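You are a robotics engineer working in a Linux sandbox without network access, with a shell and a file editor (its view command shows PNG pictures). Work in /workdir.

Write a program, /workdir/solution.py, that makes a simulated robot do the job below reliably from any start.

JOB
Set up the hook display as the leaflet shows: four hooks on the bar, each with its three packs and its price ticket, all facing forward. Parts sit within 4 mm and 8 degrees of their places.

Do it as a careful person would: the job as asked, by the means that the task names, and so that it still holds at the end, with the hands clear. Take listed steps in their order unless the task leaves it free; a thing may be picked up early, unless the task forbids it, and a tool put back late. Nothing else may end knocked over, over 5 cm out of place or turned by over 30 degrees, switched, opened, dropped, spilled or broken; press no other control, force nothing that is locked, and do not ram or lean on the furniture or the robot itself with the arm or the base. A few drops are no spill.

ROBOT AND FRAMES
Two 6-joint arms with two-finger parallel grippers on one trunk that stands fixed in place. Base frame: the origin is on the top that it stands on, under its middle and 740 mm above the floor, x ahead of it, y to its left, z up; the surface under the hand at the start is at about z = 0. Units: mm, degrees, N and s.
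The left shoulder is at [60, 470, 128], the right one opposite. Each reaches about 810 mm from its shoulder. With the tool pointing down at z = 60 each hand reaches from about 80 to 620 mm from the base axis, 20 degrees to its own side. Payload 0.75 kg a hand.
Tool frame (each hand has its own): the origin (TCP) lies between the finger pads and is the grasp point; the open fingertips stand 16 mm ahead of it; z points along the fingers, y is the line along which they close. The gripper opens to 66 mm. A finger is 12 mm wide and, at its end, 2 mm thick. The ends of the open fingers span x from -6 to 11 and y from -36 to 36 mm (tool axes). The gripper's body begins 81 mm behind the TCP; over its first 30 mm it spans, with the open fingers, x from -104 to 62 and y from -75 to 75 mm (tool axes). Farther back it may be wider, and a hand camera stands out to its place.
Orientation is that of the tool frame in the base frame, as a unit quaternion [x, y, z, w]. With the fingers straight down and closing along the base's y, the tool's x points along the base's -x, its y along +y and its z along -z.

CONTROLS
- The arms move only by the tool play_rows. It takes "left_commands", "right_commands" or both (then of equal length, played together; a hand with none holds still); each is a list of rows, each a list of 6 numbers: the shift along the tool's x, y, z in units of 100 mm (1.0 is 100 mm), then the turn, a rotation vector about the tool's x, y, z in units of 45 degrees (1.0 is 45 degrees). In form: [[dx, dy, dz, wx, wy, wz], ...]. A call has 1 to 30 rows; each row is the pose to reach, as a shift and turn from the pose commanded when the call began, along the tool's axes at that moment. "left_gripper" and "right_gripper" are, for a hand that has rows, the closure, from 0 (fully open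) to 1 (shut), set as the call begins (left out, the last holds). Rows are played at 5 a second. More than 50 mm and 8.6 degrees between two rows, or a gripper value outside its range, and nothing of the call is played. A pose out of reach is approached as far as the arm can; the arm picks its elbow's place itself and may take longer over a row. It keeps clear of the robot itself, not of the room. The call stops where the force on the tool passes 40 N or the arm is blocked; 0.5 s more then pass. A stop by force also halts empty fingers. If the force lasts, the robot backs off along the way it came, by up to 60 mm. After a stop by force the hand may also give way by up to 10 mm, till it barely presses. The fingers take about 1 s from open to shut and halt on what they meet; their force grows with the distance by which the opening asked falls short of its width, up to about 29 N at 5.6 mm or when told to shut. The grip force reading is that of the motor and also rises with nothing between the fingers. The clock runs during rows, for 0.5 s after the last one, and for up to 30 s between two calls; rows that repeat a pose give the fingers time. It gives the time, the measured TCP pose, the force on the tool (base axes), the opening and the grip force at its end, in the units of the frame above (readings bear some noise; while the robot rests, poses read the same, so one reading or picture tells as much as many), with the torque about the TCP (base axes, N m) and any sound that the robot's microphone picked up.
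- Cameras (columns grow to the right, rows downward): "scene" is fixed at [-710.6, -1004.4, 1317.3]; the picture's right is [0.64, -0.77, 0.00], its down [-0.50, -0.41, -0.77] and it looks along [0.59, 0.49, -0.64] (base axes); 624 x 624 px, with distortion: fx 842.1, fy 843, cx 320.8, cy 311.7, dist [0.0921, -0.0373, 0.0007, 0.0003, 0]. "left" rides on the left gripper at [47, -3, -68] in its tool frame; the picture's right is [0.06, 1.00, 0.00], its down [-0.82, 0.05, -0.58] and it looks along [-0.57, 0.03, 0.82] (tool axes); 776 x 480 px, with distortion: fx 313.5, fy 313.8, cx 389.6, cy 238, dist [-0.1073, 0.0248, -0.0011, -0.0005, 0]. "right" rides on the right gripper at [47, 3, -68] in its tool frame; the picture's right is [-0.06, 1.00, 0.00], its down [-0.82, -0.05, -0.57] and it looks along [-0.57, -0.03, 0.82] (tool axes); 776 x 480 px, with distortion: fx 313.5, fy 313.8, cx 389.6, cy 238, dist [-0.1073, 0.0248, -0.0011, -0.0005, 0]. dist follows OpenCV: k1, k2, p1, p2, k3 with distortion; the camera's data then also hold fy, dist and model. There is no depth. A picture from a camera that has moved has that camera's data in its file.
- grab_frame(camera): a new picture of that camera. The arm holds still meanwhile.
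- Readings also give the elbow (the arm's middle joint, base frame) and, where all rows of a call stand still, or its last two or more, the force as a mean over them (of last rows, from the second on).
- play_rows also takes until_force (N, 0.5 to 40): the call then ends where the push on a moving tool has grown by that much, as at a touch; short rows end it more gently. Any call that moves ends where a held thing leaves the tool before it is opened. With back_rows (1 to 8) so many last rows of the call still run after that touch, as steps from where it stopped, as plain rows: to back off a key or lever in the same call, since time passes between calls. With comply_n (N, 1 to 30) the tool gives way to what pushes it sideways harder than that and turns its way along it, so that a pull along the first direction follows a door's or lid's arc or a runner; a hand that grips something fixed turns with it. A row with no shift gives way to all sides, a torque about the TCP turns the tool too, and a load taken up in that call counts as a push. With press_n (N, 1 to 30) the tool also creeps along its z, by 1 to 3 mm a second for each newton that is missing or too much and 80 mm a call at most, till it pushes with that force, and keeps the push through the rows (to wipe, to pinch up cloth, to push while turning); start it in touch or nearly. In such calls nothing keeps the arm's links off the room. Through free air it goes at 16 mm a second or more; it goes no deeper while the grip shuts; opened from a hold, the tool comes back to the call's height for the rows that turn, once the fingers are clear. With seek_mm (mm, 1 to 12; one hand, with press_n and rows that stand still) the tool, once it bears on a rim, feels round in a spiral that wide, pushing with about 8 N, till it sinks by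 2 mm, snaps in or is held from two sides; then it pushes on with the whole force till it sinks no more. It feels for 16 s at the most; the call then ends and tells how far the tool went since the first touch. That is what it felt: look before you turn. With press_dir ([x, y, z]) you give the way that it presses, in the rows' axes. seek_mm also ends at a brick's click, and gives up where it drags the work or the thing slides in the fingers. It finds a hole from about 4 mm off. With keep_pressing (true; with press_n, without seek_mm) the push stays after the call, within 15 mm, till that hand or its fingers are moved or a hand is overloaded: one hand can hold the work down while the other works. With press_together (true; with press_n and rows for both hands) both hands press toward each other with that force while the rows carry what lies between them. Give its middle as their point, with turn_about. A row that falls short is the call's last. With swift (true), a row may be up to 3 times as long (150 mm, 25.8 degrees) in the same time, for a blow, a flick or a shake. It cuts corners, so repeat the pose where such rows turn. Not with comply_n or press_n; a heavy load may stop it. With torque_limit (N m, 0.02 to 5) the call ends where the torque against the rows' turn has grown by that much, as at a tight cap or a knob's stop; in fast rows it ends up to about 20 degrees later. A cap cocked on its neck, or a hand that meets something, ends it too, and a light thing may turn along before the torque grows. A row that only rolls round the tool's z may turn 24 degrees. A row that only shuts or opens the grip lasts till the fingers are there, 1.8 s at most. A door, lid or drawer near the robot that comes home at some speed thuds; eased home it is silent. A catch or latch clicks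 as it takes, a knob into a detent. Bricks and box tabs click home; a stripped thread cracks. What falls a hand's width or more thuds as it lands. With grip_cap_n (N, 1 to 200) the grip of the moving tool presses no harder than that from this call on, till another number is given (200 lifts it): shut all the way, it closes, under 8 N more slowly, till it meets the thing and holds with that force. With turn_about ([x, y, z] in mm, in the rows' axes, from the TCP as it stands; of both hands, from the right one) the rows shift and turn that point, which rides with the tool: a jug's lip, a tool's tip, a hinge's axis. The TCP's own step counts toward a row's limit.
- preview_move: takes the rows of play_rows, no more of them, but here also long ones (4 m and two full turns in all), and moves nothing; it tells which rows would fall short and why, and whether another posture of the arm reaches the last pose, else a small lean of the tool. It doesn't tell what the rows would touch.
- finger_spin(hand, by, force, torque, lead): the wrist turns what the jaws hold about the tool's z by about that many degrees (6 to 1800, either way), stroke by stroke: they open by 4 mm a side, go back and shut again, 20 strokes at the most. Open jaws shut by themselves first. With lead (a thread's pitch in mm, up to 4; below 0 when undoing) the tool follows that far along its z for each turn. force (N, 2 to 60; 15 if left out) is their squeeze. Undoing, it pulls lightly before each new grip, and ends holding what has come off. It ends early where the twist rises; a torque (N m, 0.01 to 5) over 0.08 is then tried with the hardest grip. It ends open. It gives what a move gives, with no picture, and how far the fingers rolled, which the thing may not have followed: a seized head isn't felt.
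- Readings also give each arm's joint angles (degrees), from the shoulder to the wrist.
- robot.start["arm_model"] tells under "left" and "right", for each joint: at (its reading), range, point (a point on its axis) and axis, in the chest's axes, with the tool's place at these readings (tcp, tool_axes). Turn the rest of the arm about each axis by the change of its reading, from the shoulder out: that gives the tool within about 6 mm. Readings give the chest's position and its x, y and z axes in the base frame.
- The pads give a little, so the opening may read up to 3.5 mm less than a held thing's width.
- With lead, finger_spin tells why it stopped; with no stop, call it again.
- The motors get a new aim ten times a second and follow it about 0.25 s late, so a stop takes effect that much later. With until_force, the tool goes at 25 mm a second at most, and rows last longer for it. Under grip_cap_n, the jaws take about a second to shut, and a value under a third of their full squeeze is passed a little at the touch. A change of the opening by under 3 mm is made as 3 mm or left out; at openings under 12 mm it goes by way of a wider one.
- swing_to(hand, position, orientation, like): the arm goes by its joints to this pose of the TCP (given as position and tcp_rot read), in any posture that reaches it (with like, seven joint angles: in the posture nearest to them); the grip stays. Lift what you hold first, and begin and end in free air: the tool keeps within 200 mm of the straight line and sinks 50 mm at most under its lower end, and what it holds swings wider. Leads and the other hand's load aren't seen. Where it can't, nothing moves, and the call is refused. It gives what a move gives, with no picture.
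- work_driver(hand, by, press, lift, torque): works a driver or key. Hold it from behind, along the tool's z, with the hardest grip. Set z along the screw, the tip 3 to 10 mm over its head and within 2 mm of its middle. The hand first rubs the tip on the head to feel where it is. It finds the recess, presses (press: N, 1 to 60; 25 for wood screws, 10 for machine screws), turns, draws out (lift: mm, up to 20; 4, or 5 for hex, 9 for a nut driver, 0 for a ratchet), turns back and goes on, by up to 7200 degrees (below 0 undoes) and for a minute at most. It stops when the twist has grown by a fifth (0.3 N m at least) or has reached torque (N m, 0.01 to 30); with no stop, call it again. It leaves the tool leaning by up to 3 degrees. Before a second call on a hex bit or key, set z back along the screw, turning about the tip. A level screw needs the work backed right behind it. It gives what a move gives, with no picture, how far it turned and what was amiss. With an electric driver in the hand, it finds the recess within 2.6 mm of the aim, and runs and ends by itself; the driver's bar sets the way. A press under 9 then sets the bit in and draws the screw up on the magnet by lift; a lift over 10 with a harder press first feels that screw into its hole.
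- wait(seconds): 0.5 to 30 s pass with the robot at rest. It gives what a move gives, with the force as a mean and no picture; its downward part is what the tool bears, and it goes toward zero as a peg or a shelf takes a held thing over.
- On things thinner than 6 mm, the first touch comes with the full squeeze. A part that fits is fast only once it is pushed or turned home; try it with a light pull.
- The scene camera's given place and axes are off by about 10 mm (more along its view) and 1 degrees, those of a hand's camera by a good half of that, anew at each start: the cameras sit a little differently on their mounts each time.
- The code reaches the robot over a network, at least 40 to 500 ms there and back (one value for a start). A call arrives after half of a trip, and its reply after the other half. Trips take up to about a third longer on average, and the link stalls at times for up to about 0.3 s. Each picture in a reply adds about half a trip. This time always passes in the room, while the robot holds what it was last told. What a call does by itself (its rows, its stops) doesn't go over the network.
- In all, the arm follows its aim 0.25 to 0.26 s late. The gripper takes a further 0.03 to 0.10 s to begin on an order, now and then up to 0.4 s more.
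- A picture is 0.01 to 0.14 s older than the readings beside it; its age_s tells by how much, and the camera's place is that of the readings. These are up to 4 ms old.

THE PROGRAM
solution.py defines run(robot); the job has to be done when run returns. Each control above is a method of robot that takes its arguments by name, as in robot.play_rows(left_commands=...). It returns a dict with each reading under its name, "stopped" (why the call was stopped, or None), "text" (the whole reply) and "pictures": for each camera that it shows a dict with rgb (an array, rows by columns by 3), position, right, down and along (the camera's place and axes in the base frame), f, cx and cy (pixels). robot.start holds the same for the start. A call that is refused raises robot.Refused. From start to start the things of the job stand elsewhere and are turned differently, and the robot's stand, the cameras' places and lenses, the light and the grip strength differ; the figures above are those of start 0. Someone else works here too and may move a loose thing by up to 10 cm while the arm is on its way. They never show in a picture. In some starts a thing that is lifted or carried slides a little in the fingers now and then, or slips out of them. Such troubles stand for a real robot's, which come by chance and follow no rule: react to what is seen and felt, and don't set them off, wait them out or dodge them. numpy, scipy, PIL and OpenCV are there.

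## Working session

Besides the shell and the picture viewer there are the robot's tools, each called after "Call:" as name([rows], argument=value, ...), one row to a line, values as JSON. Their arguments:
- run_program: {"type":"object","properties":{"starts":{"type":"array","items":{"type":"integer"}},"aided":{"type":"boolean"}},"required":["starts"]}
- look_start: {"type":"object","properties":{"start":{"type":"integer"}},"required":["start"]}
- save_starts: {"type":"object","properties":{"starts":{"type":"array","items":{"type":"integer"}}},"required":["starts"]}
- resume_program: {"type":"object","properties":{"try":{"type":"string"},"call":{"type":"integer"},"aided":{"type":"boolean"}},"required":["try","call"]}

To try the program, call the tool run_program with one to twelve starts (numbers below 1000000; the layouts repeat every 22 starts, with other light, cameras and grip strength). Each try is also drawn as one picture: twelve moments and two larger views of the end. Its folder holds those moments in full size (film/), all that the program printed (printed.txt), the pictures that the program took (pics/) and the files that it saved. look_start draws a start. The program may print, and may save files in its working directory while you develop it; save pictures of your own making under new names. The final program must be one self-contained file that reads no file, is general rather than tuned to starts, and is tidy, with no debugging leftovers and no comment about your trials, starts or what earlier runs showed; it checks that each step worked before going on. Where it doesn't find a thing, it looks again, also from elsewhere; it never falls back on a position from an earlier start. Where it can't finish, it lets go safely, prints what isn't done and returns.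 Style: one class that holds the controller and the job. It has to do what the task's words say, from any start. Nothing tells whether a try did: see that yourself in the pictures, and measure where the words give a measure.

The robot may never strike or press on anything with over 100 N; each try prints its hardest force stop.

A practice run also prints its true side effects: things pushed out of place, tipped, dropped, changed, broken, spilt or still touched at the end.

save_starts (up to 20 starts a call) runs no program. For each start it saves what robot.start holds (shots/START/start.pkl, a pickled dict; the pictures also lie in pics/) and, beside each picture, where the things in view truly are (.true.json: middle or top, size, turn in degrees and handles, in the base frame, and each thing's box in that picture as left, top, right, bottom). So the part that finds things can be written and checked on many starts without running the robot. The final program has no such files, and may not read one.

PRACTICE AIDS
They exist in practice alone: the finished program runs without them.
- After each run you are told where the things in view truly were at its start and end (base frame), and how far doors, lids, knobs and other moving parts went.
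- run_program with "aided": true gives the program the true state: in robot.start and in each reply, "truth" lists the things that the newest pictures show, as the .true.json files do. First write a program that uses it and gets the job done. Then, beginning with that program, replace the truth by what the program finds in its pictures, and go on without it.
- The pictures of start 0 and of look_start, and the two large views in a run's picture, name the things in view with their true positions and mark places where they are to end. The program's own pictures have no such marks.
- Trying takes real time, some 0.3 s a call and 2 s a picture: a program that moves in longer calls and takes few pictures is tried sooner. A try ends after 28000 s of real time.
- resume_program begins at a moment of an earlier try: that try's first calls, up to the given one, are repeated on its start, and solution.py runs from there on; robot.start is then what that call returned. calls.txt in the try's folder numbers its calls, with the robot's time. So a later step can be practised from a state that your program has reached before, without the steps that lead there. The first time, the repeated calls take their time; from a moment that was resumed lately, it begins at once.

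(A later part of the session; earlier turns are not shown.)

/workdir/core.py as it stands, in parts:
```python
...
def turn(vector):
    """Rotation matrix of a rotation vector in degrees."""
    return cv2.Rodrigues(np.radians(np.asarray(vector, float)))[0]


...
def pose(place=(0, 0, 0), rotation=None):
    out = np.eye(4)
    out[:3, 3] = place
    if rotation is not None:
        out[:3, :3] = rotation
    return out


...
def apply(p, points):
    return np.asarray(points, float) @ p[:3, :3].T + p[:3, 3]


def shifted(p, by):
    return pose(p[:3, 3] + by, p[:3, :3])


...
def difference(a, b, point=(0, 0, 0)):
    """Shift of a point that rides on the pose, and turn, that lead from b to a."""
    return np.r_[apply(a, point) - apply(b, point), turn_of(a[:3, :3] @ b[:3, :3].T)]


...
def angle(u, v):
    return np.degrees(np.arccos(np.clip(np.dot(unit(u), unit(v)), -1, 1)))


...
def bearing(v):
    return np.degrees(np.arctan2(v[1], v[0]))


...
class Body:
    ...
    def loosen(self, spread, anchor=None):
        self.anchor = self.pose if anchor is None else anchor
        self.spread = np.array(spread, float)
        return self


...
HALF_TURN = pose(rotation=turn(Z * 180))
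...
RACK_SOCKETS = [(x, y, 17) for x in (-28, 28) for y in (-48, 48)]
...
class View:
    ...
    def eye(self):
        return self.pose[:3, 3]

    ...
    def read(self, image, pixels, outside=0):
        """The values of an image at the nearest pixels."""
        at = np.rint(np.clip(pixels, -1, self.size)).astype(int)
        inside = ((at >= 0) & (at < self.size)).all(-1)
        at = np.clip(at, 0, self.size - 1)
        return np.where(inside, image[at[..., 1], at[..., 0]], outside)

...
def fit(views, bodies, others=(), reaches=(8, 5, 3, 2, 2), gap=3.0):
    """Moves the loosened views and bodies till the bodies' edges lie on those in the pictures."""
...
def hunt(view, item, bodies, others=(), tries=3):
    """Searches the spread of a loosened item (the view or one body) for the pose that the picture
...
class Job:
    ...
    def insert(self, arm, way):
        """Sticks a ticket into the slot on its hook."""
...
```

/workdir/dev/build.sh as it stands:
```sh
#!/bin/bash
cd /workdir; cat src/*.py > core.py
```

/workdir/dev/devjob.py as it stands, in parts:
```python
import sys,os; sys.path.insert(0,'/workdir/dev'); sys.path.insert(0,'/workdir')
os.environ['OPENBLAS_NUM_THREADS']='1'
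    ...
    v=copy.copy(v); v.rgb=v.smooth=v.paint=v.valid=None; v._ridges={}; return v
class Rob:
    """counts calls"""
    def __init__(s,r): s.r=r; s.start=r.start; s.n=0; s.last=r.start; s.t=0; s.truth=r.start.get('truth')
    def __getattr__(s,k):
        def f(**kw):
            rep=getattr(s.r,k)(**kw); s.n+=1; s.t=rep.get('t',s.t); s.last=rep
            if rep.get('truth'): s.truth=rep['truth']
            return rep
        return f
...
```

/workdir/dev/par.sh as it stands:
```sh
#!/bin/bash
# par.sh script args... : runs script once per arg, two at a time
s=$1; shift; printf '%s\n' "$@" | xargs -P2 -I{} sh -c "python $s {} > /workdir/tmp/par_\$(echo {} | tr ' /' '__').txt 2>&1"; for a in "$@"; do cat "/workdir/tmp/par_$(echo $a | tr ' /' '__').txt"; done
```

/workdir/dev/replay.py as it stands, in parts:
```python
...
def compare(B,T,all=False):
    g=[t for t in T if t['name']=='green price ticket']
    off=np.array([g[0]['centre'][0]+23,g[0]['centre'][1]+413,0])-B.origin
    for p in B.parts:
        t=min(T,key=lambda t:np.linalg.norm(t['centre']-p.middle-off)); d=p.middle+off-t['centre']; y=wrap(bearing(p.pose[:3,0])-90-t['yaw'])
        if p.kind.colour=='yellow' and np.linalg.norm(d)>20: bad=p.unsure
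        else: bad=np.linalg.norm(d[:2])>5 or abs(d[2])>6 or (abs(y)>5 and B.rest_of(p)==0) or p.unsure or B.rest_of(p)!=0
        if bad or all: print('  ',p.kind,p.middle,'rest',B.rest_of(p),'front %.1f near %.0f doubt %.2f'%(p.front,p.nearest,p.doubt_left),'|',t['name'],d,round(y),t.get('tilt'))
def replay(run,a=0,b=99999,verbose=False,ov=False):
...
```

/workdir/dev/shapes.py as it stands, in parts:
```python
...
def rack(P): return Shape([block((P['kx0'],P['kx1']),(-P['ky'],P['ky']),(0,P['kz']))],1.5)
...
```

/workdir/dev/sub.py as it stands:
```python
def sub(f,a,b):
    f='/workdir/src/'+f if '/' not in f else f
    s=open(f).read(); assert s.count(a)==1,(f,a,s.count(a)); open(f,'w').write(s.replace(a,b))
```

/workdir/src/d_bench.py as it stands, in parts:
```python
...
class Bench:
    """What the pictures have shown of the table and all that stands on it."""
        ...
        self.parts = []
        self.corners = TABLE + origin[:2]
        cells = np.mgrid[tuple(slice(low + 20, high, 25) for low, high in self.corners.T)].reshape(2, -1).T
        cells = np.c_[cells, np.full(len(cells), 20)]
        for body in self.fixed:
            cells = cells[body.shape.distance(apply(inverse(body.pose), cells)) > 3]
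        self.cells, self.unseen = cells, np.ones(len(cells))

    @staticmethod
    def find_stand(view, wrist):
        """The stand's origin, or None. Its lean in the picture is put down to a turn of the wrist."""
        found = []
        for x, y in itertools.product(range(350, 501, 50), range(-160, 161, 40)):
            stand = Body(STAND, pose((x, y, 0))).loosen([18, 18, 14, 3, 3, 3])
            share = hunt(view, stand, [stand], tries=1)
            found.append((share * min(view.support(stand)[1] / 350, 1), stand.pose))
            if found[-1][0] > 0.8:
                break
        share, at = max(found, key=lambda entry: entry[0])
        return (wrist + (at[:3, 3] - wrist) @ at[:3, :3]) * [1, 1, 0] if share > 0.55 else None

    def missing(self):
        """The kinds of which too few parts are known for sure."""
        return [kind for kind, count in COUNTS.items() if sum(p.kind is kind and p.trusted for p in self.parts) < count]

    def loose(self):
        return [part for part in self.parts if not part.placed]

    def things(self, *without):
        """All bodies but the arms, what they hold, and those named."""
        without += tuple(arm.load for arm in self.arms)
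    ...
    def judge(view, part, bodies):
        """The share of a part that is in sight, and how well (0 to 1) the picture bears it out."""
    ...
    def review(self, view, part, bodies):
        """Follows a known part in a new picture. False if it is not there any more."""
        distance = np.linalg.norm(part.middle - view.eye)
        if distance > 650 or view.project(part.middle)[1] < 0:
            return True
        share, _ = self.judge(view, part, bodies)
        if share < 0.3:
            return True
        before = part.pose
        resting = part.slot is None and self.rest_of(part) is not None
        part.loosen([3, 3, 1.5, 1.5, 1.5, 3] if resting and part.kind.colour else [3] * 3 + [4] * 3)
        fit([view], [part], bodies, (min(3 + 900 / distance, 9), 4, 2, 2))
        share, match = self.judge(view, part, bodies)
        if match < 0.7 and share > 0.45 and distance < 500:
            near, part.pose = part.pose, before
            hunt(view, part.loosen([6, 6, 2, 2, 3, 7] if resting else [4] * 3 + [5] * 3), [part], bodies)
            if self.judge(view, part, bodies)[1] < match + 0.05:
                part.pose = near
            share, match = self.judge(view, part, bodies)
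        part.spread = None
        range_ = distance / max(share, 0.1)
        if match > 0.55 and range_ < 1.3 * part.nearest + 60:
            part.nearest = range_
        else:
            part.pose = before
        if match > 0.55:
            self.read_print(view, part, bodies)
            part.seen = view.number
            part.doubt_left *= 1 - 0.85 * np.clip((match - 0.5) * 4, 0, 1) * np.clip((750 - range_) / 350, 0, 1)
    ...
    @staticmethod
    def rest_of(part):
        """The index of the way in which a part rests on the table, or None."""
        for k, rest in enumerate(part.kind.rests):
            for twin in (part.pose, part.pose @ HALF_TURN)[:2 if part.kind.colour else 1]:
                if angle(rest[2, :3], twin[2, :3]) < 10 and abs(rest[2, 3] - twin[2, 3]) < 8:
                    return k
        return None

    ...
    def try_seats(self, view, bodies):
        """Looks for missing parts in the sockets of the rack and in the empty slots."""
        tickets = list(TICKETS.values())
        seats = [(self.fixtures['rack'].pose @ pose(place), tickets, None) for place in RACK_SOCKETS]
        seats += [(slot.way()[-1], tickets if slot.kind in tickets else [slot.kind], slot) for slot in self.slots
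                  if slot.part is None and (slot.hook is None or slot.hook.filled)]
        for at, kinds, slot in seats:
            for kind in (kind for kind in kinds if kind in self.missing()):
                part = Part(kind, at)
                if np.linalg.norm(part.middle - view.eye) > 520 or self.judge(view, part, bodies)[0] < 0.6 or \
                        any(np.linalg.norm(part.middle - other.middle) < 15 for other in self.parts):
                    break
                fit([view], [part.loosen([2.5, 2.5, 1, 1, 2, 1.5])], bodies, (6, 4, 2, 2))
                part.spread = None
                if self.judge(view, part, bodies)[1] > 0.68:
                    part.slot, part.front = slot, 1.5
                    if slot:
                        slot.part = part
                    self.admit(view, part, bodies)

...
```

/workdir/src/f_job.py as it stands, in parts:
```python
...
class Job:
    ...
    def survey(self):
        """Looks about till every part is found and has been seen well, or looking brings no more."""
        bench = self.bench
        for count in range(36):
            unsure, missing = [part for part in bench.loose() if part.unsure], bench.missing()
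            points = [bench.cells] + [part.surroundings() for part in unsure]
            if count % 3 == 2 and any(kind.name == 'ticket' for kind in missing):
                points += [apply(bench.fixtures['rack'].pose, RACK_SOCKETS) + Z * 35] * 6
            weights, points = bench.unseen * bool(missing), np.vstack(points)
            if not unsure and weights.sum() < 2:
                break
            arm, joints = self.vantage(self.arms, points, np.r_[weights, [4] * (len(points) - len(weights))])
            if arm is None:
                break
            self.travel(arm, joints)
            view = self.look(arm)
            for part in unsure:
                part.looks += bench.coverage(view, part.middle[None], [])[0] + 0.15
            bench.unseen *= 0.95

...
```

View /workdir/tmp/m.jpg

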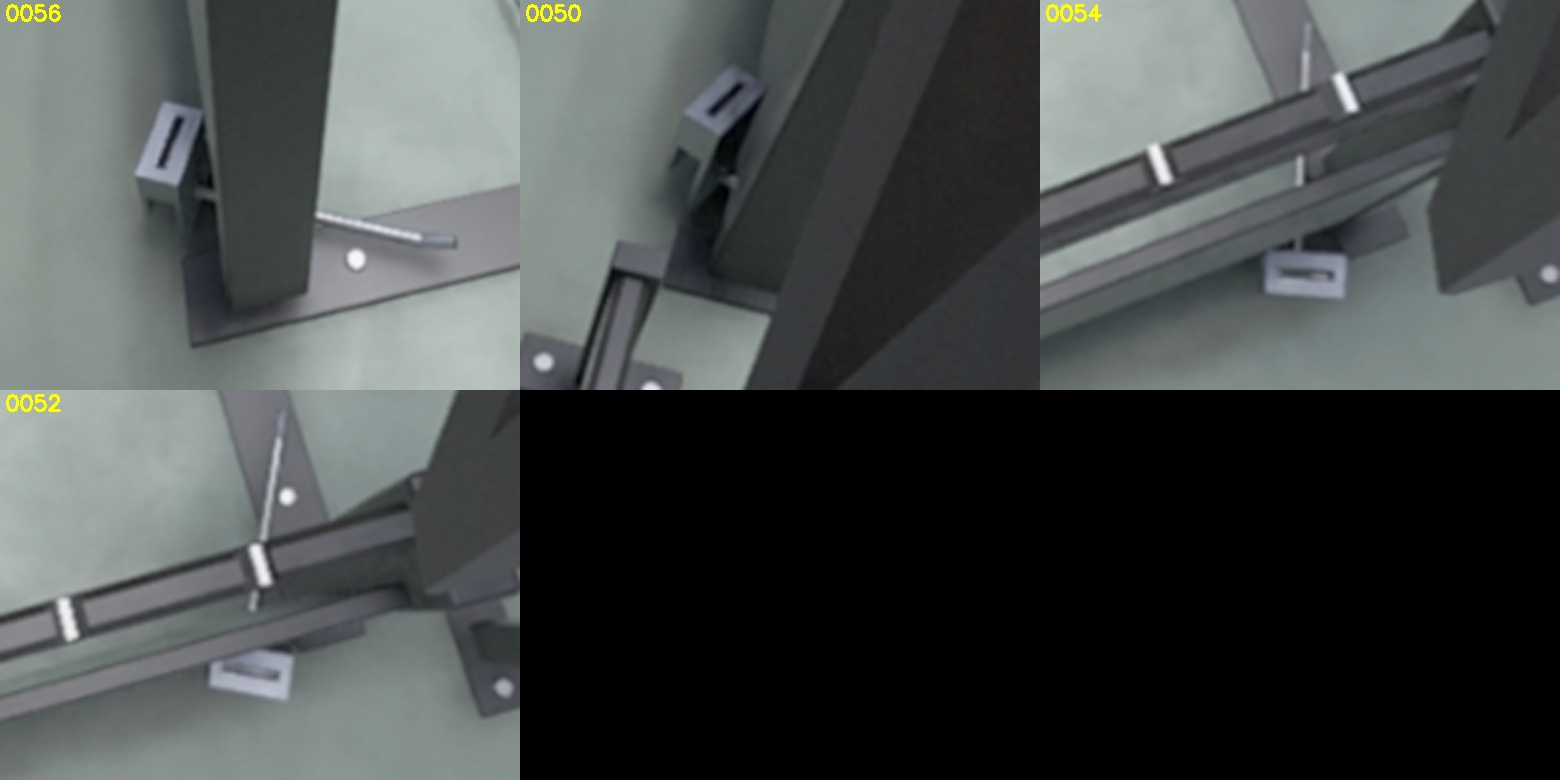

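```bash
cd /workdir && python - <<'E'
import sys; sys.path.insert(0,'dev')
from sub import sub
s=open('src/d_bench.py').read()
a=s.index("        before = part.pose\n        resting = part.slot"); b=s.index("        part.spread = None\n        range_")
s=s[:a]+"""        before, results = part.pose, []
        rests = self.rests_near(part) if part.slot is None else []
        spreads = ([4, 4, 1.2, 1, 1, 3], [7, 7, 2, 2, 2, 7]) if rests else ([3] * 3 + [4] * 3, [4] * 3 + [6] * 3)
        for widely, anchor in itertools.product((False, True), rests or [before]):
            part.pose = anchor
            if not widely:
                fit([view], [part.loosen(spreads[0])], bodies, (min(3 + 900 / distance, 9), 4, 2, 2))
            elif max(results)[0] < 0.7 and share > 0.45 and distance < 500:
                hunt(view, part.loosen(spreads[1]), [part], bodies)
            else:
                break
            share, match = self.judge(view, part, bodies)
            results.append((match - 0.05 * widely, len(results), share, match, part.pose))
        share, match, part.pose = max(results)[2:]
"""+s[b:]
a=s.index("    @staticmethod\n    def rest_of"); b=s.index("    @staticmethod\n    def read_print")
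s=s[:a]+'''    @staticmethod
    def rests_near(part):
        """The poses near that of a part in which it would rest on the table."""
        found = []
        for rest, twin in itertools.product(part.kind.rests, (np.eye(4), HALF_TURN)[:2 if part.kind.colour else 1]):
            rest = rest @ twin
            if angle(rest[2, :3], part.pose[2, :3]) < 13 and abs(rest[2, 3] - part.pose[2, 3]) < 10:
                spin = part.pose[:3, :3] @ rest[:3, :3].T
                at = pose(rotation=turn(Z * bearing(spin[:2, 0] + spin[1::-1, 1] * [1, -1]))) @ rest
                at = shifted(at, (part.middle - apply(at, part.shape.middle)) * [1, 1, 0])
                if not any(np.allclose(at, other) for other in found):
                    found.append(at)
        return found

'''+s[b:]
open('src/d_bench.py','w').write(s)
E
grep -n rest_of src/*.py; dev/build.sh
python - <<'E'
import sys; sys.path.insert(0,'/workdir/dev')
from sub import sub
sub('/workdir/dev/devjob.py',"class Rob:","""def rest_of(part):
    for k,rest in enumerate(part.kind.rests):
        for twin in (part.pose, part.pose @ HALF_TURN)[:2 if part.kind.colour else 1]:
            if angle(rest[2, :3], twin[2, :3]) < 4.5 and abs(rest[2, 3] - twin[2, 3]) < 8: return k
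Bench.rest_of=staticmethod(rest_of)
class Rob:""")
sub('/workdir/dev/replay.py',"(abs(y)>5 and B.rest_of(p)==0) or p.unsure or B.rest_of(p)!=0","(abs(y)>5 and p.pose[2,2]>.9) or p.unsure or p.pose[2,2]<.997")
E
dev/par.sh dev/replay.py 013_start24 013_start25 013_start30 013_start23 | cut -c1-170 | grep -v rail
```

```text
013_start24 looks 14 done after None cpu 63 missing ['hook']
   hook [390.5 -31.1  23. ] rest 3 front 0.0 near 522 doubt 0.31 | display hook [ 0.5  0.6 -0. ] -1 0
   yellow pack [ 303.9 -154.3   56.9] rest 0 front 0.6 near 339 doubt 0.00 | scourer pack [ 74.8 -61.6   4.9] -92 0
   hook [233.1 380.5  16.6] rest 0 front 0.0 near 391 doubt 0.15 | display hook [-4.  -1.8 -6.4] -1 0
013_start25 looks 20 done after 20 cpu 70 missing []
   green pack [ 313.  -503.3   52.1] rest 0 front 3.2 near 447 doubt 0.00 | scourer pack [ 3.6 -4.4  0.1] 0 0
013_start30 looks 13 done after None cpu 70 missing ['hook', 'red pack']
   green pack [ 212.2 -172.2   51.8] rest 0 front 0.4 near 343 doubt 0.00 | scourer pack [-0.6 -1.6 -0.2] 0 0
   hook [657.1 487.2  22.7] rest 3 front 0.0 near 332 doubt 0.44 | display hook [ 0.2 -4.1 -0.3] -1 0
   red pack [363.4 121.1  64.8] rest 0 front 4.4 near 415 doubt 0.66 | lint sheet pack [-0.4 -0.3 -2.2] 0 0
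   yellow pack [530.7 173.5  56.9] rest 0 front 0.1 near 393 doubt 0.00 | display hook [-69.1 -58.9  33.9] -97 0
013_start23 looks 10 done after None cpu 42 missing ['red pack']
   green ticket [ 366.9 -377.9   20.4] rest None front 0.6 near 379 doubt 0.15 | green price ticket [ 0.6 -5.4 -6.6] 0 0
   red pack [ 181.4 -364.9   63.5] rest 0 front 2.4 near 310 doubt 0.26 | lint sheet pack [-1.9 -9.4 -3.5] 0 0
   red ticket [ 430.3 -373.6   31.8] rest None front 0.7 near 457 doubt 0.18 | red price ticket [ 8.  -1.   4.8] 8 0
```

```bash
cd /workdir && python - <<'E'
import sys; sys.path.insert(0,'dev')
from sub import sub
sub('d_bench.py','''    @staticmethod
    def rests_near(part):
        """The poses near that of a part in which it would rest on the table."""
        found = []
''','''    def sockets(self):
        return [self.fixtures['rack'].pose @ pose(place) for place in RACK_SOCKETS]

    def rests_near(self, part):
        """The poses near that of a part in which it would rest on the table or in the rack."""
        found = [at for socket in self.sockets() for at in (socket, socket @ HALF_TURN)
                 if part.kind.name == 'ticket' and np.linalg.norm(difference(at, part.pose)) < 14]
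''')
sub('d_bench.py',"seats = [(self.fixtures['rack'].pose @ pose(place), tickets, None) for place in RACK_SOCKETS]","seats = [(at, tickets, None) for at in self.sockets()]")
sub('f_job.py',"points += [apply(bench.fixtures['rack'].pose, RACK_SOCKETS) + Z * 35] * 6","points += [apply(at, Z * 35) for at in bench.sockets()] * 6")
E
dev/build.sh
```

```text
(no output)
```

Call:
run_program(starts=[32,33,34,35,37,39,42,43], aided=true)

```text
start 32: the program ran to its end; ended at 152 s after 43 calls; force stops 0; side effects: none; picture: runs/014_start32/film.png
truly, at the start (base frame, mm): display hook middle [191.0, 504.0, 23.0], turned -144.0 degrees; green price ticket middle [412.0, -328.0, 27.0], turned -90.0 degrees; scourer pack middle [89.0, -218.0, 52.0], turned -26.0 degrees; scourer pack middle [374.0, 515.0, 52.0], turned 35.0 degrees; scourer pack middle [314.0, -39.0, 52.0], turned -16.0 degrees; display hook middle [516.0, 467.0, 23.0], turned -22.0 degrees; blue price ticket middle [412.0, -232.0, 27.0], turned -90.0 degrees; rim block pack middle [331.0, 417.0, 62.0], turned 172.0 degrees; rim block pack middle [389.0, 59.0, 62.0], turned -70.0 degrees; rim block pack middle [522.0, 663.0, 62.0], turned 149.0 degrees; display hook middle [345.0, 637.0, 23.0], turned -115.0 degrees; red price ticket middle [468.0, -328.0, 27.0], turned -90.0 degrees; lint sheet pack middle [149.0, 12.0, 67.0], turned 101.0 degrees; lint sheet pack middle [243.0, 132.0, 67.0], turned -160.0 degrees; lint sheet pack middle [551.0, 294.0, 67.0], turned 52.0 degrees; display hook middle [562.0, 182.0, 23.0], turned -49.0 degrees
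truly, at the end (base frame, mm): display hook middle [191.0, 504.0, 23.0], turned -144.0 degrees; green price ticket middle [412.0, -328.0, 27.0], turned -90.0 degrees; scourer pack middle [89.0, -218.0, 52.0], turned -26.0 degrees; scourer pack middle [374.0, 515.0, 52.0], turned 35.0 degrees; scourer pack middle [314.0, -39.0, 52.0], turned -16.0 degrees; display hook middle [516.0, 467.0, 23.0], turned -22.0 degrees; blue price ticket middle [412.0, -232.0, 27.0], turned -90.0 degrees; rim block pack middle [331.0, 417.0, 62.0], turned 172.0 degrees; rim block pack middle [389.0, 59.0, 62.0], turned -70.0 degrees; rim block pack middle [522.0, 663.0, 62.0], turned 149.0 degrees; display hook middle [345.0, 637.0, 23.0], turned -115.0 degrees; red price ticket middle [468.0, -328.0, 27.0], turned -90.0 degrees; lint sheet pack middle [149.0, 12.0, 67.0], turned 101.0 degrees; lint sheet pack middle [243.0, 132.0, 67.0], turned -160.0 degrees; lint sheet pack middle [551.0, 294.0, 67.0], turned 52.0 degrees; display hook middle [562.0, 182.0, 23.0], turned -49.0 degrees
missing [] 43 151.4

start 33: the program ran to its end; ended at 157 s after 53 calls; force stops 0; side effects: none; picture: runs/014_start33/film.png
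truly, at the start (base frame, mm): display hook middle [311.0, 441.0, 23.0], turned -171.0 degrees; green price ticket middle [412.0, -428.0, 27.0], turned -90.0 degrees; scourer pack middle [178.0, -397.0, 52.0], turned -92.0 degrees; scourer pack middle [169.0, 214.0, 52.0], turned -12.0 degrees; scourer pack middle [214.0, -57.0, 52.0], turned -155.0 degrees; display hook middle [477.0, 571.0, 23.0], turned 121.0 degrees; blue price ticket middle [412.0, -332.0, 27.0], turned -90.0 degrees; rim block pack middle [321.0, -6.0, 62.0], turned -123.0 degrees; rim block pack middle [308.0, -361.0, 62.0], turned -28.0 degrees; rim block pack middle [278.0, 334.0, 62.0], turned -48.0 degrees; display hook middle [578.0, 144.0, 23.0], turned -50.0 degrees; red price ticket middle [468.0, -428.0, 27.0], turned -90.0 degrees; lint sheet pack middle [331.0, -515.0, 67.0], turned -173.0 degrees; lint sheet pack middle [206.0, 153.0, 67.0], turned -173.0 degrees; lint sheet pack middle [631.0, 467.0, 67.0], turned 170.0 degrees; display hook middle [544.0, -10.0, 23.0], turned -57.0 degrees
truly, at the end (base frame, mm): display hook middle [311.0, 441.0, 23.0], turned -171.0 degrees; green price ticket middle [412.0, -428.0, 27.0], turned -90.0 degrees; scourer pack middle [178.0, -397.0, 52.0], turned -92.0 degrees; scourer pack middle [169.0, 214.0, 52.0], turned -12.0 degrees; scourer pack middle [214.0, -57.0, 52.0], turned -155.0 degrees; display hook middle [477.0, 571.0, 23.0], turned 121.0 degrees; blue price ticket middle [412.0, -332.0, 27.0], turned -90.0 degrees; rim block pack middle [321.0, -6.0, 62.0], turned -123.0 degrees; rim block pack middle [308.0, -361.0, 62.0], turned -28.0 degrees; rim block pack middle [278.0, 334.0, 62.0], turned -48.0 degrees; display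 hook middle [578.0, 144.0, 23.0], turned -50.0 degrees; red price ticket middle [468.0, -428.0, 27.0], turned -90.0 degrees; lint sheet pack middle [331.0, -515.0, 67.0], turned -173.0 degrees; lint sheet pack middle [206.0, 153.0, 67.0], turned -173.0 degrees; lint sheet pack middle [631.0, 467.0, 67.0], turned 170.0 degrees; display hook middle [544.0, -10.0, 23.0], turned -57.0 degrees
missing [] 53 156.6

start 34: the program ran to its end; ended at 138 s after 48 calls; force stops 0; side effects: none; picture: runs/014_start34/film.png
truly, at the start (base frame, mm): display hook middle [314.0, 616.0, 23.0], turned 150.0 degrees; green price ticket middle [412.0, -328.0, 27.0], turned -90.0 degrees; scourer pack middle [361.0, -173.0, 52.0], turned -41.0 degrees; scourer pack middle [340.0, 61.0, 52.0], turned 127.0 degrees; scourer pack middle [183.0, -72.0, 52.0], turned -70.0 degrees; display hook middle [621.0, 313.0, 23.0], turned 89.0 degrees; blue price ticket middle [412.0, -232.0, 27.0], turned -90.0 degrees; rim block pack middle [171.0, 163.0, 62.0], turned -101.0 degrees; rim block pack middle [142.0, -238.0, 62.0], turned -50.0 degrees; rim block pack middle [153.0, 572.0, 62.0], turned -115.0 degrees; display hook middle [189.0, 333.0, 23.0], turned -163.0 degrees; red price ticket middle [468.0, -328.0, 27.0], turned -90.0 degrees; lint sheet pack middle [404.0, -394.0, 67.0], turned 32.0 degrees; lint sheet pack middle [432.0, 496.0, 67.0], turned -157.0 degrees; lint sheet pack middle [425.0, 646.0, 67.0], turned -142.0 degrees; display hook middle [571.0, 87.0, 23.0], turned -74.0 degrees
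truly, at the end (base frame, mm): display hook middle [314.0, 616.0, 23.0], turned 150.0 degrees; scourer pack middle [361.0, -173.0, 52.0], turned -41.0 degrees; scourer pack middle [340.0, 61.0, 52.0], turned 127.0 degrees; scourer pack middle [183.0, -72.0, 52.0], turned -70.0 degrees; display hook middle [621.0, 313.0, 23.0], turned 89.0 degrees; rim block pack middle [171.0, 163.0, 62.0], turned -101.0 degrees; rim block pack middle [142.0, -238.0, 62.0], turned -50.0 degrees; rim block pack middle [153.0, 572.0, 62.0], turned -115.0 degrees; display hook middle [189.0, 333.0, 23.0], turned -163.0 degrees; red price ticket middle [468.0, -328.0, 27.0], turned -90.0 degrees; lint sheet pack middle [404.0, -394.0, 67.0], turned 32.0 degrees; lint sheet pack middle [432.0, 496.0, 67.0], turned -157.0 degrees; lint sheet pack middle [425.0, 646.0, 67.0], turned -142.0 degrees; display hook middle [571.0, 87.0, 23.0], turned -74.0 degrees; yellow price ticket middle [468.0, -232.0, 27.0], turned -90.0 degrees; drain stick pack middle [408.0, 422.0, 57.0], turned -162.0 degrees
missing [] 48 137.7

start 35: the program ran to its end; ended at 138 s after 38 calls; force stops 0; side effects: none; picture: runs/014_start35/film.png
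truly, at the start (base frame, mm): display hook middle [378.0, 469.0, 23.0], turned 158.0 degrees; green price ticket middle [412.0, -428.0, 27.0], turned -90.0 degrees; scourer pack middle [332.0, -333.0, 52.0], turned -137.0 degrees; scourer pack middle [510.0, 306.0, 52.0], turned -104.0 degrees; scourer pack middle [354.0, -72.0, 52.0], turned -129.0 degrees; display hook middle [61.0, 325.0, 23.0], turned -98.0 degrees; blue price ticket middle [412.0, -332.0, 27.0], turned -90.0 degrees; rim block pack middle [405.0, 106.0, 62.0], turned -82.0 degrees; rim block pack middle [301.0, 48.0, 62.0], turned 15.0 degrees; rim block pack middle [268.0, 343.0, 62.0], turned 54.0 degrees; display hook middle [260.0, 483.0, 23.0], turned -101.0 degrees; red price ticket middle [468.0, -428.0, 27.0], turned -90.0 degrees; lint sheet pack middle [220.0, -334.0, 67.0], turned -169.0 degrees; lint sheet pack middle [237.0, 111.0, 67.0], turned -164.0 degrees; lint sheet pack middle [461.0, 557.0, 67.0], turned -42.0 degrees; display hook middle [582.0, 331.0, 23.0], turned 18.0 degrees
truly, at the end (base frame, mm): display hook middle [378.0, 469.0, 23.0], turned 158.0 degrees; green price ticket middle [412.0, -428.0, 27.0], turned -90.0 degrees; scourer pack middle [332.0, -333.0, 52.0], turned -137.0 degrees; scourer pack middle [510.0, 306.0, 52.0], turned -104.0 degrees; scourer pack middle [354.0, -72.0, 52.0], turned -129.0 degrees; display hook middle [61.0, 325.0, 23.0], turned -98.0 degrees; blue price ticket middle [412.0, -332.0, 27.0], turned -90.0 degrees; rim block pack middle [405.0, 106.0, 62.0], turned -82.0 degrees; rim block pack middle [301.0, 48.0, 62.0], turned 15.0 degrees; rim block pack middle [268.0, 343.0, 62.0], turned 54.0 degrees; display hook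 middle [260.0, 483.0, 23.0], turned -101.0 degrees; red price ticket middle [468.0, -428.0, 27.0], turned -90.0 degrees; lint sheet pack middle [220.0, -334.0, 67.0], turned -169.0 degrees; lint sheet pack middle [237.0, 111.0, 67.0], turned -164.0 degrees; lint sheet pack middle [461.0, 557.0, 67.0], turned -42.0 degrees; display hook middle [582.0, 331.0, 23.0], turned 18.0 degrees
missing [] 38 137.0

start 37: the program ran to its end; ended at 137 s after 46 calls; force stops 0; side effects: none; picture: runs/014_start37/film.png
truly, at the start (base frame, mm): display hook middle [173.0, 375.0, 23.0], turned -83.0 degrees; green price ticket middle [412.0, -428.0, 27.0], turned -90.0 degrees; scourer pack middle [-32.0, -340.0, 52.0], turned 1.0 degrees; scourer pack middle [142.0, 70.0, 52.0], turned 99.0 degrees; scourer pack middle [375.0, -21.0, 52.0], turned -70.0 degrees; display hook middle [494.0, 321.0, 23.0], turned 76.0 degrees; blue price ticket middle [412.0, -332.0, 27.0], turned -90.0 degrees; rim block pack middle [386.0, 82.0, 62.0], turned 50.0 degrees; rim block pack middle [248.0, -36.0, 62.0], turned 172.0 degrees; rim block pack middle [340.0, 384.0, 62.0], turned -102.0 degrees; display hook middle [420.0, 501.0, 23.0], turned 156.0 degrees; red price ticket middle [468.0, -428.0, 27.0], turned -90.0 degrees; lint sheet pack middle [232.0, -274.0, 67.0], turned 172.0 degrees; lint sheet pack middle [79.0, 311.0, 67.0], turned 99.0 degrees; display hook middle [261.0, 61.0, 23.0], turned -1.0 degrees; yellow price ticket middle [468.0, -332.0, 27.0], turned -90.0 degrees
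truly, at the end (base frame, mm): display hook middle [173.0, 375.0, 23.0], turned -83.0 degrees; green price ticket middle [412.0, -428.0, 27.0], turned -90.0 degrees; scourer pack middle [-32.0, -340.0, 52.0], turned 1.0 degrees; scourer pack middle [142.0, 70.0, 52.0], turned 99.0 degrees; scourer pack middle [375.0, -21.0, 52.0], turned -70.0 degrees; display hook middle [494.0, 321.0, 23.0], turned 76.0 degrees; blue price ticket middle [412.0, -332.0, 27.0], turned -90.0 degrees; rim block pack middle [386.0, 82.0, 62.0], turned 50.0 degrees; rim block pack middle [248.0, -36.0, 62.0], turned 172.0 degrees; rim block pack middle [340.0, 384.0, 62.0], turned -102.0 degrees; display hook middle [420.0, 501.0, 23.0], turned 156.0 degrees; red price ticket middle [468.0, -428.0, 27.0], turned -90.0 degrees; lint sheet pack middle [232.0, -274.0, 67.0], turned 172.0 degrees; lint sheet pack middle [79.0, 311.0, 67.0], turned 99.0 degrees; lint sheet pack middle [522.0, 190.0, 67.0], turned -161.0 degrees; display hook middle [261.0, 61.0, 23.0], turned -1.0 degrees
missing [] 46 136.7

start 39: the program ran to its end; ended at 155 s after 48 calls; force stops 0; side effects: none; picture: runs/014_start39/film.png
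truly, at the start (base frame, mm): display hook middle [636.0, 323.0, 23.0], turned 180.0 degrees; green price ticket middle [412.0, -528.0, 27.0], turned -90.0 degrees; scourer pack middle [615.0, 89.0, 52.0], turned -43.0 degrees; scourer pack middle [331.0, -512.0, 52.0], turned -89.0 degrees; display hook middle [131.0, 290.0, 23.0], turned -50.0 degrees; blue price ticket middle [412.0, -432.0, 27.0], turned -90.0 degrees; rim block pack middle [454.0, 336.0, 62.0], turned 51.0 degrees; rim block pack middle [362.0, 7.0, 62.0], turned 100.0 degrees; rim block pack middle [358.0, 333.0, 62.0], turned -12.0 degrees; display hook middle [284.0, 404.0, 23.0], turned -89.0 degrees; red price ticket middle [468.0, -528.0, 27.0], turned -90.0 degrees; lint sheet pack middle [319.0, -173.0, 67.0], turned -116.0 degrees; lint sheet pack middle [294.0, -38.0, 67.0], turned -154.0 degrees; lint sheet pack middle [237.0, 297.0, 67.0], turned 61.0 degrees; yellow price ticket middle [468.0, -432.0, 27.0], turned -90.0 degrees; drain stick pack middle [223.0, -25.0, 57.0], turned -144.0 degrees
truly, at the end (base frame, mm): display hook middle [636.0, 323.0, 23.0], turned 180.0 degrees; green price ticket middle [412.0, -528.0, 27.0], turned -90.0 degrees; scourer pack middle [615.0, 89.0, 52.0], turned -43.0 degrees; scourer pack middle [331.0, -512.0, 52.0], turned -89.0 degrees; display hook middle [131.0, 290.0, 23.0], turned -50.0 degrees; blue price ticket middle [412.0, -432.0, 27.0], turned -90.0 degrees; rim block pack middle [454.0, 336.0, 62.0], turned 51.0 degrees; rim block pack middle [362.0, 7.0, 62.0], turned 100.0 degrees; rim block pack middle [358.0, 333.0, 62.0], turned -12.0 degrees; display hook middle [284.0, 404.0, 23.0], turned -89.0 degrees; red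 price ticket middle [468.0, -528.0, 27.0], turned -90.0 degrees; lint sheet pack middle [319.0, -173.0, 67.0], turned -116.0 degrees; lint sheet pack middle [294.0, -38.0, 67.0], turned -154.0 degrees; lint sheet pack middle [237.0, 297.0, 67.0], turned 61.0 degrees; display hook middle [544.0, 242.0, 23.0], turned 32.0 degrees; yellow price ticket middle [468.0, -432.0, 27.0], turned -90.0 degrees
missing [] 48 154.5

start 42: the program ran to its end; ended at 130 s after 39 calls; force stops 0; side effects: none; picture: runs/014_start42/film.png
truly, at the start (base frame, mm): display hook middle [253.0, 240.0, 23.0], turned -40.0 degrees; green price ticket middle [412.0, -478.0, 27.0], turned -90.0 degrees; scourer pack middle [150.0, -218.0, 52.0], turned 96.0 degrees; scourer pack middle [57.0, 279.0, 52.0], turned -59.0 degrees; scourer pack middle [329.0, -394.0, 52.0], turned -69.0 degrees; display hook middle [235.0, 412.0, 23.0], turned -85.0 degrees; blue price ticket middle [412.0, -382.0, 27.0], turned -90.0 degrees; rim block pack middle [250.0, 14.0, 62.0], turned 176.0 degrees; rim block pack middle [264.0, -310.0, 62.0], turned 77.0 degrees; rim block pack middle [454.0, 400.0, 62.0], turned 175.0 degrees; display hook middle [413.0, 269.0, 23.0], turned 58.0 degrees; red price ticket middle [468.0, -478.0, 27.0], turned -90.0 degrees; lint sheet pack middle [379.0, -595.0, 67.0], turned 176.0 degrees; lint sheet pack middle [141.0, 79.0, 67.0], turned -130.0 degrees; lint sheet pack middle [573.0, 471.0, 67.0], turned 31.0 degrees; display hook middle [638.0, 227.0, 23.0], turned 89.0 degrees
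truly, at the end (base frame, mm): display hook middle [253.0, 240.0, 23.0], turned -40.0 degrees; green price ticket middle [412.0, -478.0, 27.0], turned -90.0 degrees; scourer pack middle [150.0, -218.0, 52.0], turned 96.0 degrees; scourer pack middle [57.0, 279.0, 52.0], turned -59.0 degrees; scourer pack middle [329.0, -394.0, 52.0], turned -69.0 degrees; display hook middle [235.0, 412.0, 23.0], turned -85.0 degrees; blue price ticket middle [412.0, -382.0, 27.0], turned -90.0 degrees; rim block pack middle [250.0, 14.0, 62.0], turned 176.0 degrees; rim block pack middle [264.0, -310.0, 62.0], turned 77.0 degrees; rim block pack middle [454.0, 400.0, 62.0], turned 175.0 degrees; display hook middle [413.0, 269.0, 23.0], turned 58.0 degrees; red price ticket middle [468.0, -478.0, 27.0], turned -90.0 degrees; lint sheet pack middle [379.0, -595.0, 67.0], turned 176.0 degrees; lint sheet pack middle [141.0, 79.0, 67.0], turned -130.0 degrees; lint sheet pack middle [573.0, 471.0, 67.0], turned 31.0 degrees; display hook middle [638.0, 227.0, 23.0], turned 89.0 degrees
missing [] 39 129.4

start 43: the program ran to its end; ended at 151 s after 50 calls; force stops 0; side effects: none; picture: runs/014_start43/film.png
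truly, at the start (base frame, mm): display hook middle [320.0, 531.0, 23.0], turned 109.0 degrees; green price ticket middle [412.0, -328.0, 27.0], turned -90.0 degrees; scourer pack middle [188.0, -50.0, 52.0], turned 103.0 degrees; scourer pack middle [377.0, 78.0, 52.0], turned -172.0 degrees; scourer pack middle [240.0, -391.0, 52.0], turned -152.0 degrees; display hook middle [647.0, 513.0, 23.0], turned 24.0 degrees; blue price ticket middle [412.0, -232.0, 27.0], turned -90.0 degrees; rim block pack middle [207.0, 32.0, 62.0], turned 44.0 degrees; rim block pack middle [290.0, -197.0, 62.0], turned 157.0 degrees; rim block pack middle [442.0, 532.0, 62.0], turned 150.0 degrees; display hook middle [357.0, 410.0, 23.0], turned -71.0 degrees; red price ticket middle [468.0, -328.0, 27.0], turned -90.0 degrees; lint sheet pack middle [341.0, -291.0, 67.0], turned 27.0 degrees; lint sheet pack middle [570.0, 200.0, 67.0], turned 136.0 degrees; lint sheet pack middle [203.0, 122.0, 67.0], turned -56.0 degrees; display hook middle [317.0, 652.0, 23.0], turned 145.0 degrees
truly, at the end (base frame, mm): display hook middle [320.0, 531.0, 23.0], turned 109.0 degrees; green price ticket middle [412.0, -328.0, 27.0], turned -90.0 degrees; scourer pack middle [188.0, -50.0, 52.0], turned 103.0 degrees; scourer pack middle [377.0, 78.0, 52.0], turned -172.0 degrees; scourer pack middle [240.0, -391.0, 52.0], turned -152.0 degrees; display hook middle [647.0, 513.0, 23.0], turned 24.0 degrees; blue price ticket middle [412.0, -232.0, 27.0], turned -90.0 degrees; rim block pack middle [207.0, 32.0, 62.0], turned 44.0 degrees; rim block pack middle [290.0, -197.0, 62.0], turned 157.0 degrees; rim block pack middle [442.0, 532.0, 62.0], turned 150.0 degrees; display hook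 middle [357.0, 410.0, 23.0], turned -71.0 degrees; red price ticket middle [468.0, -328.0, 27.0], turned -90.0 degrees; lint sheet pack middle [341.0, -291.0, 67.0], turned 27.0 degrees; lint sheet pack middle [570.0, 200.0, 67.0], turned 136.0 degrees; lint sheet pack middle [203.0, 122.0, 67.0], turned -56.0 degrees; display hook middle [317.0, 652.0, 23.0], turned 145.0 degrees
missing [] 50 150.9
```

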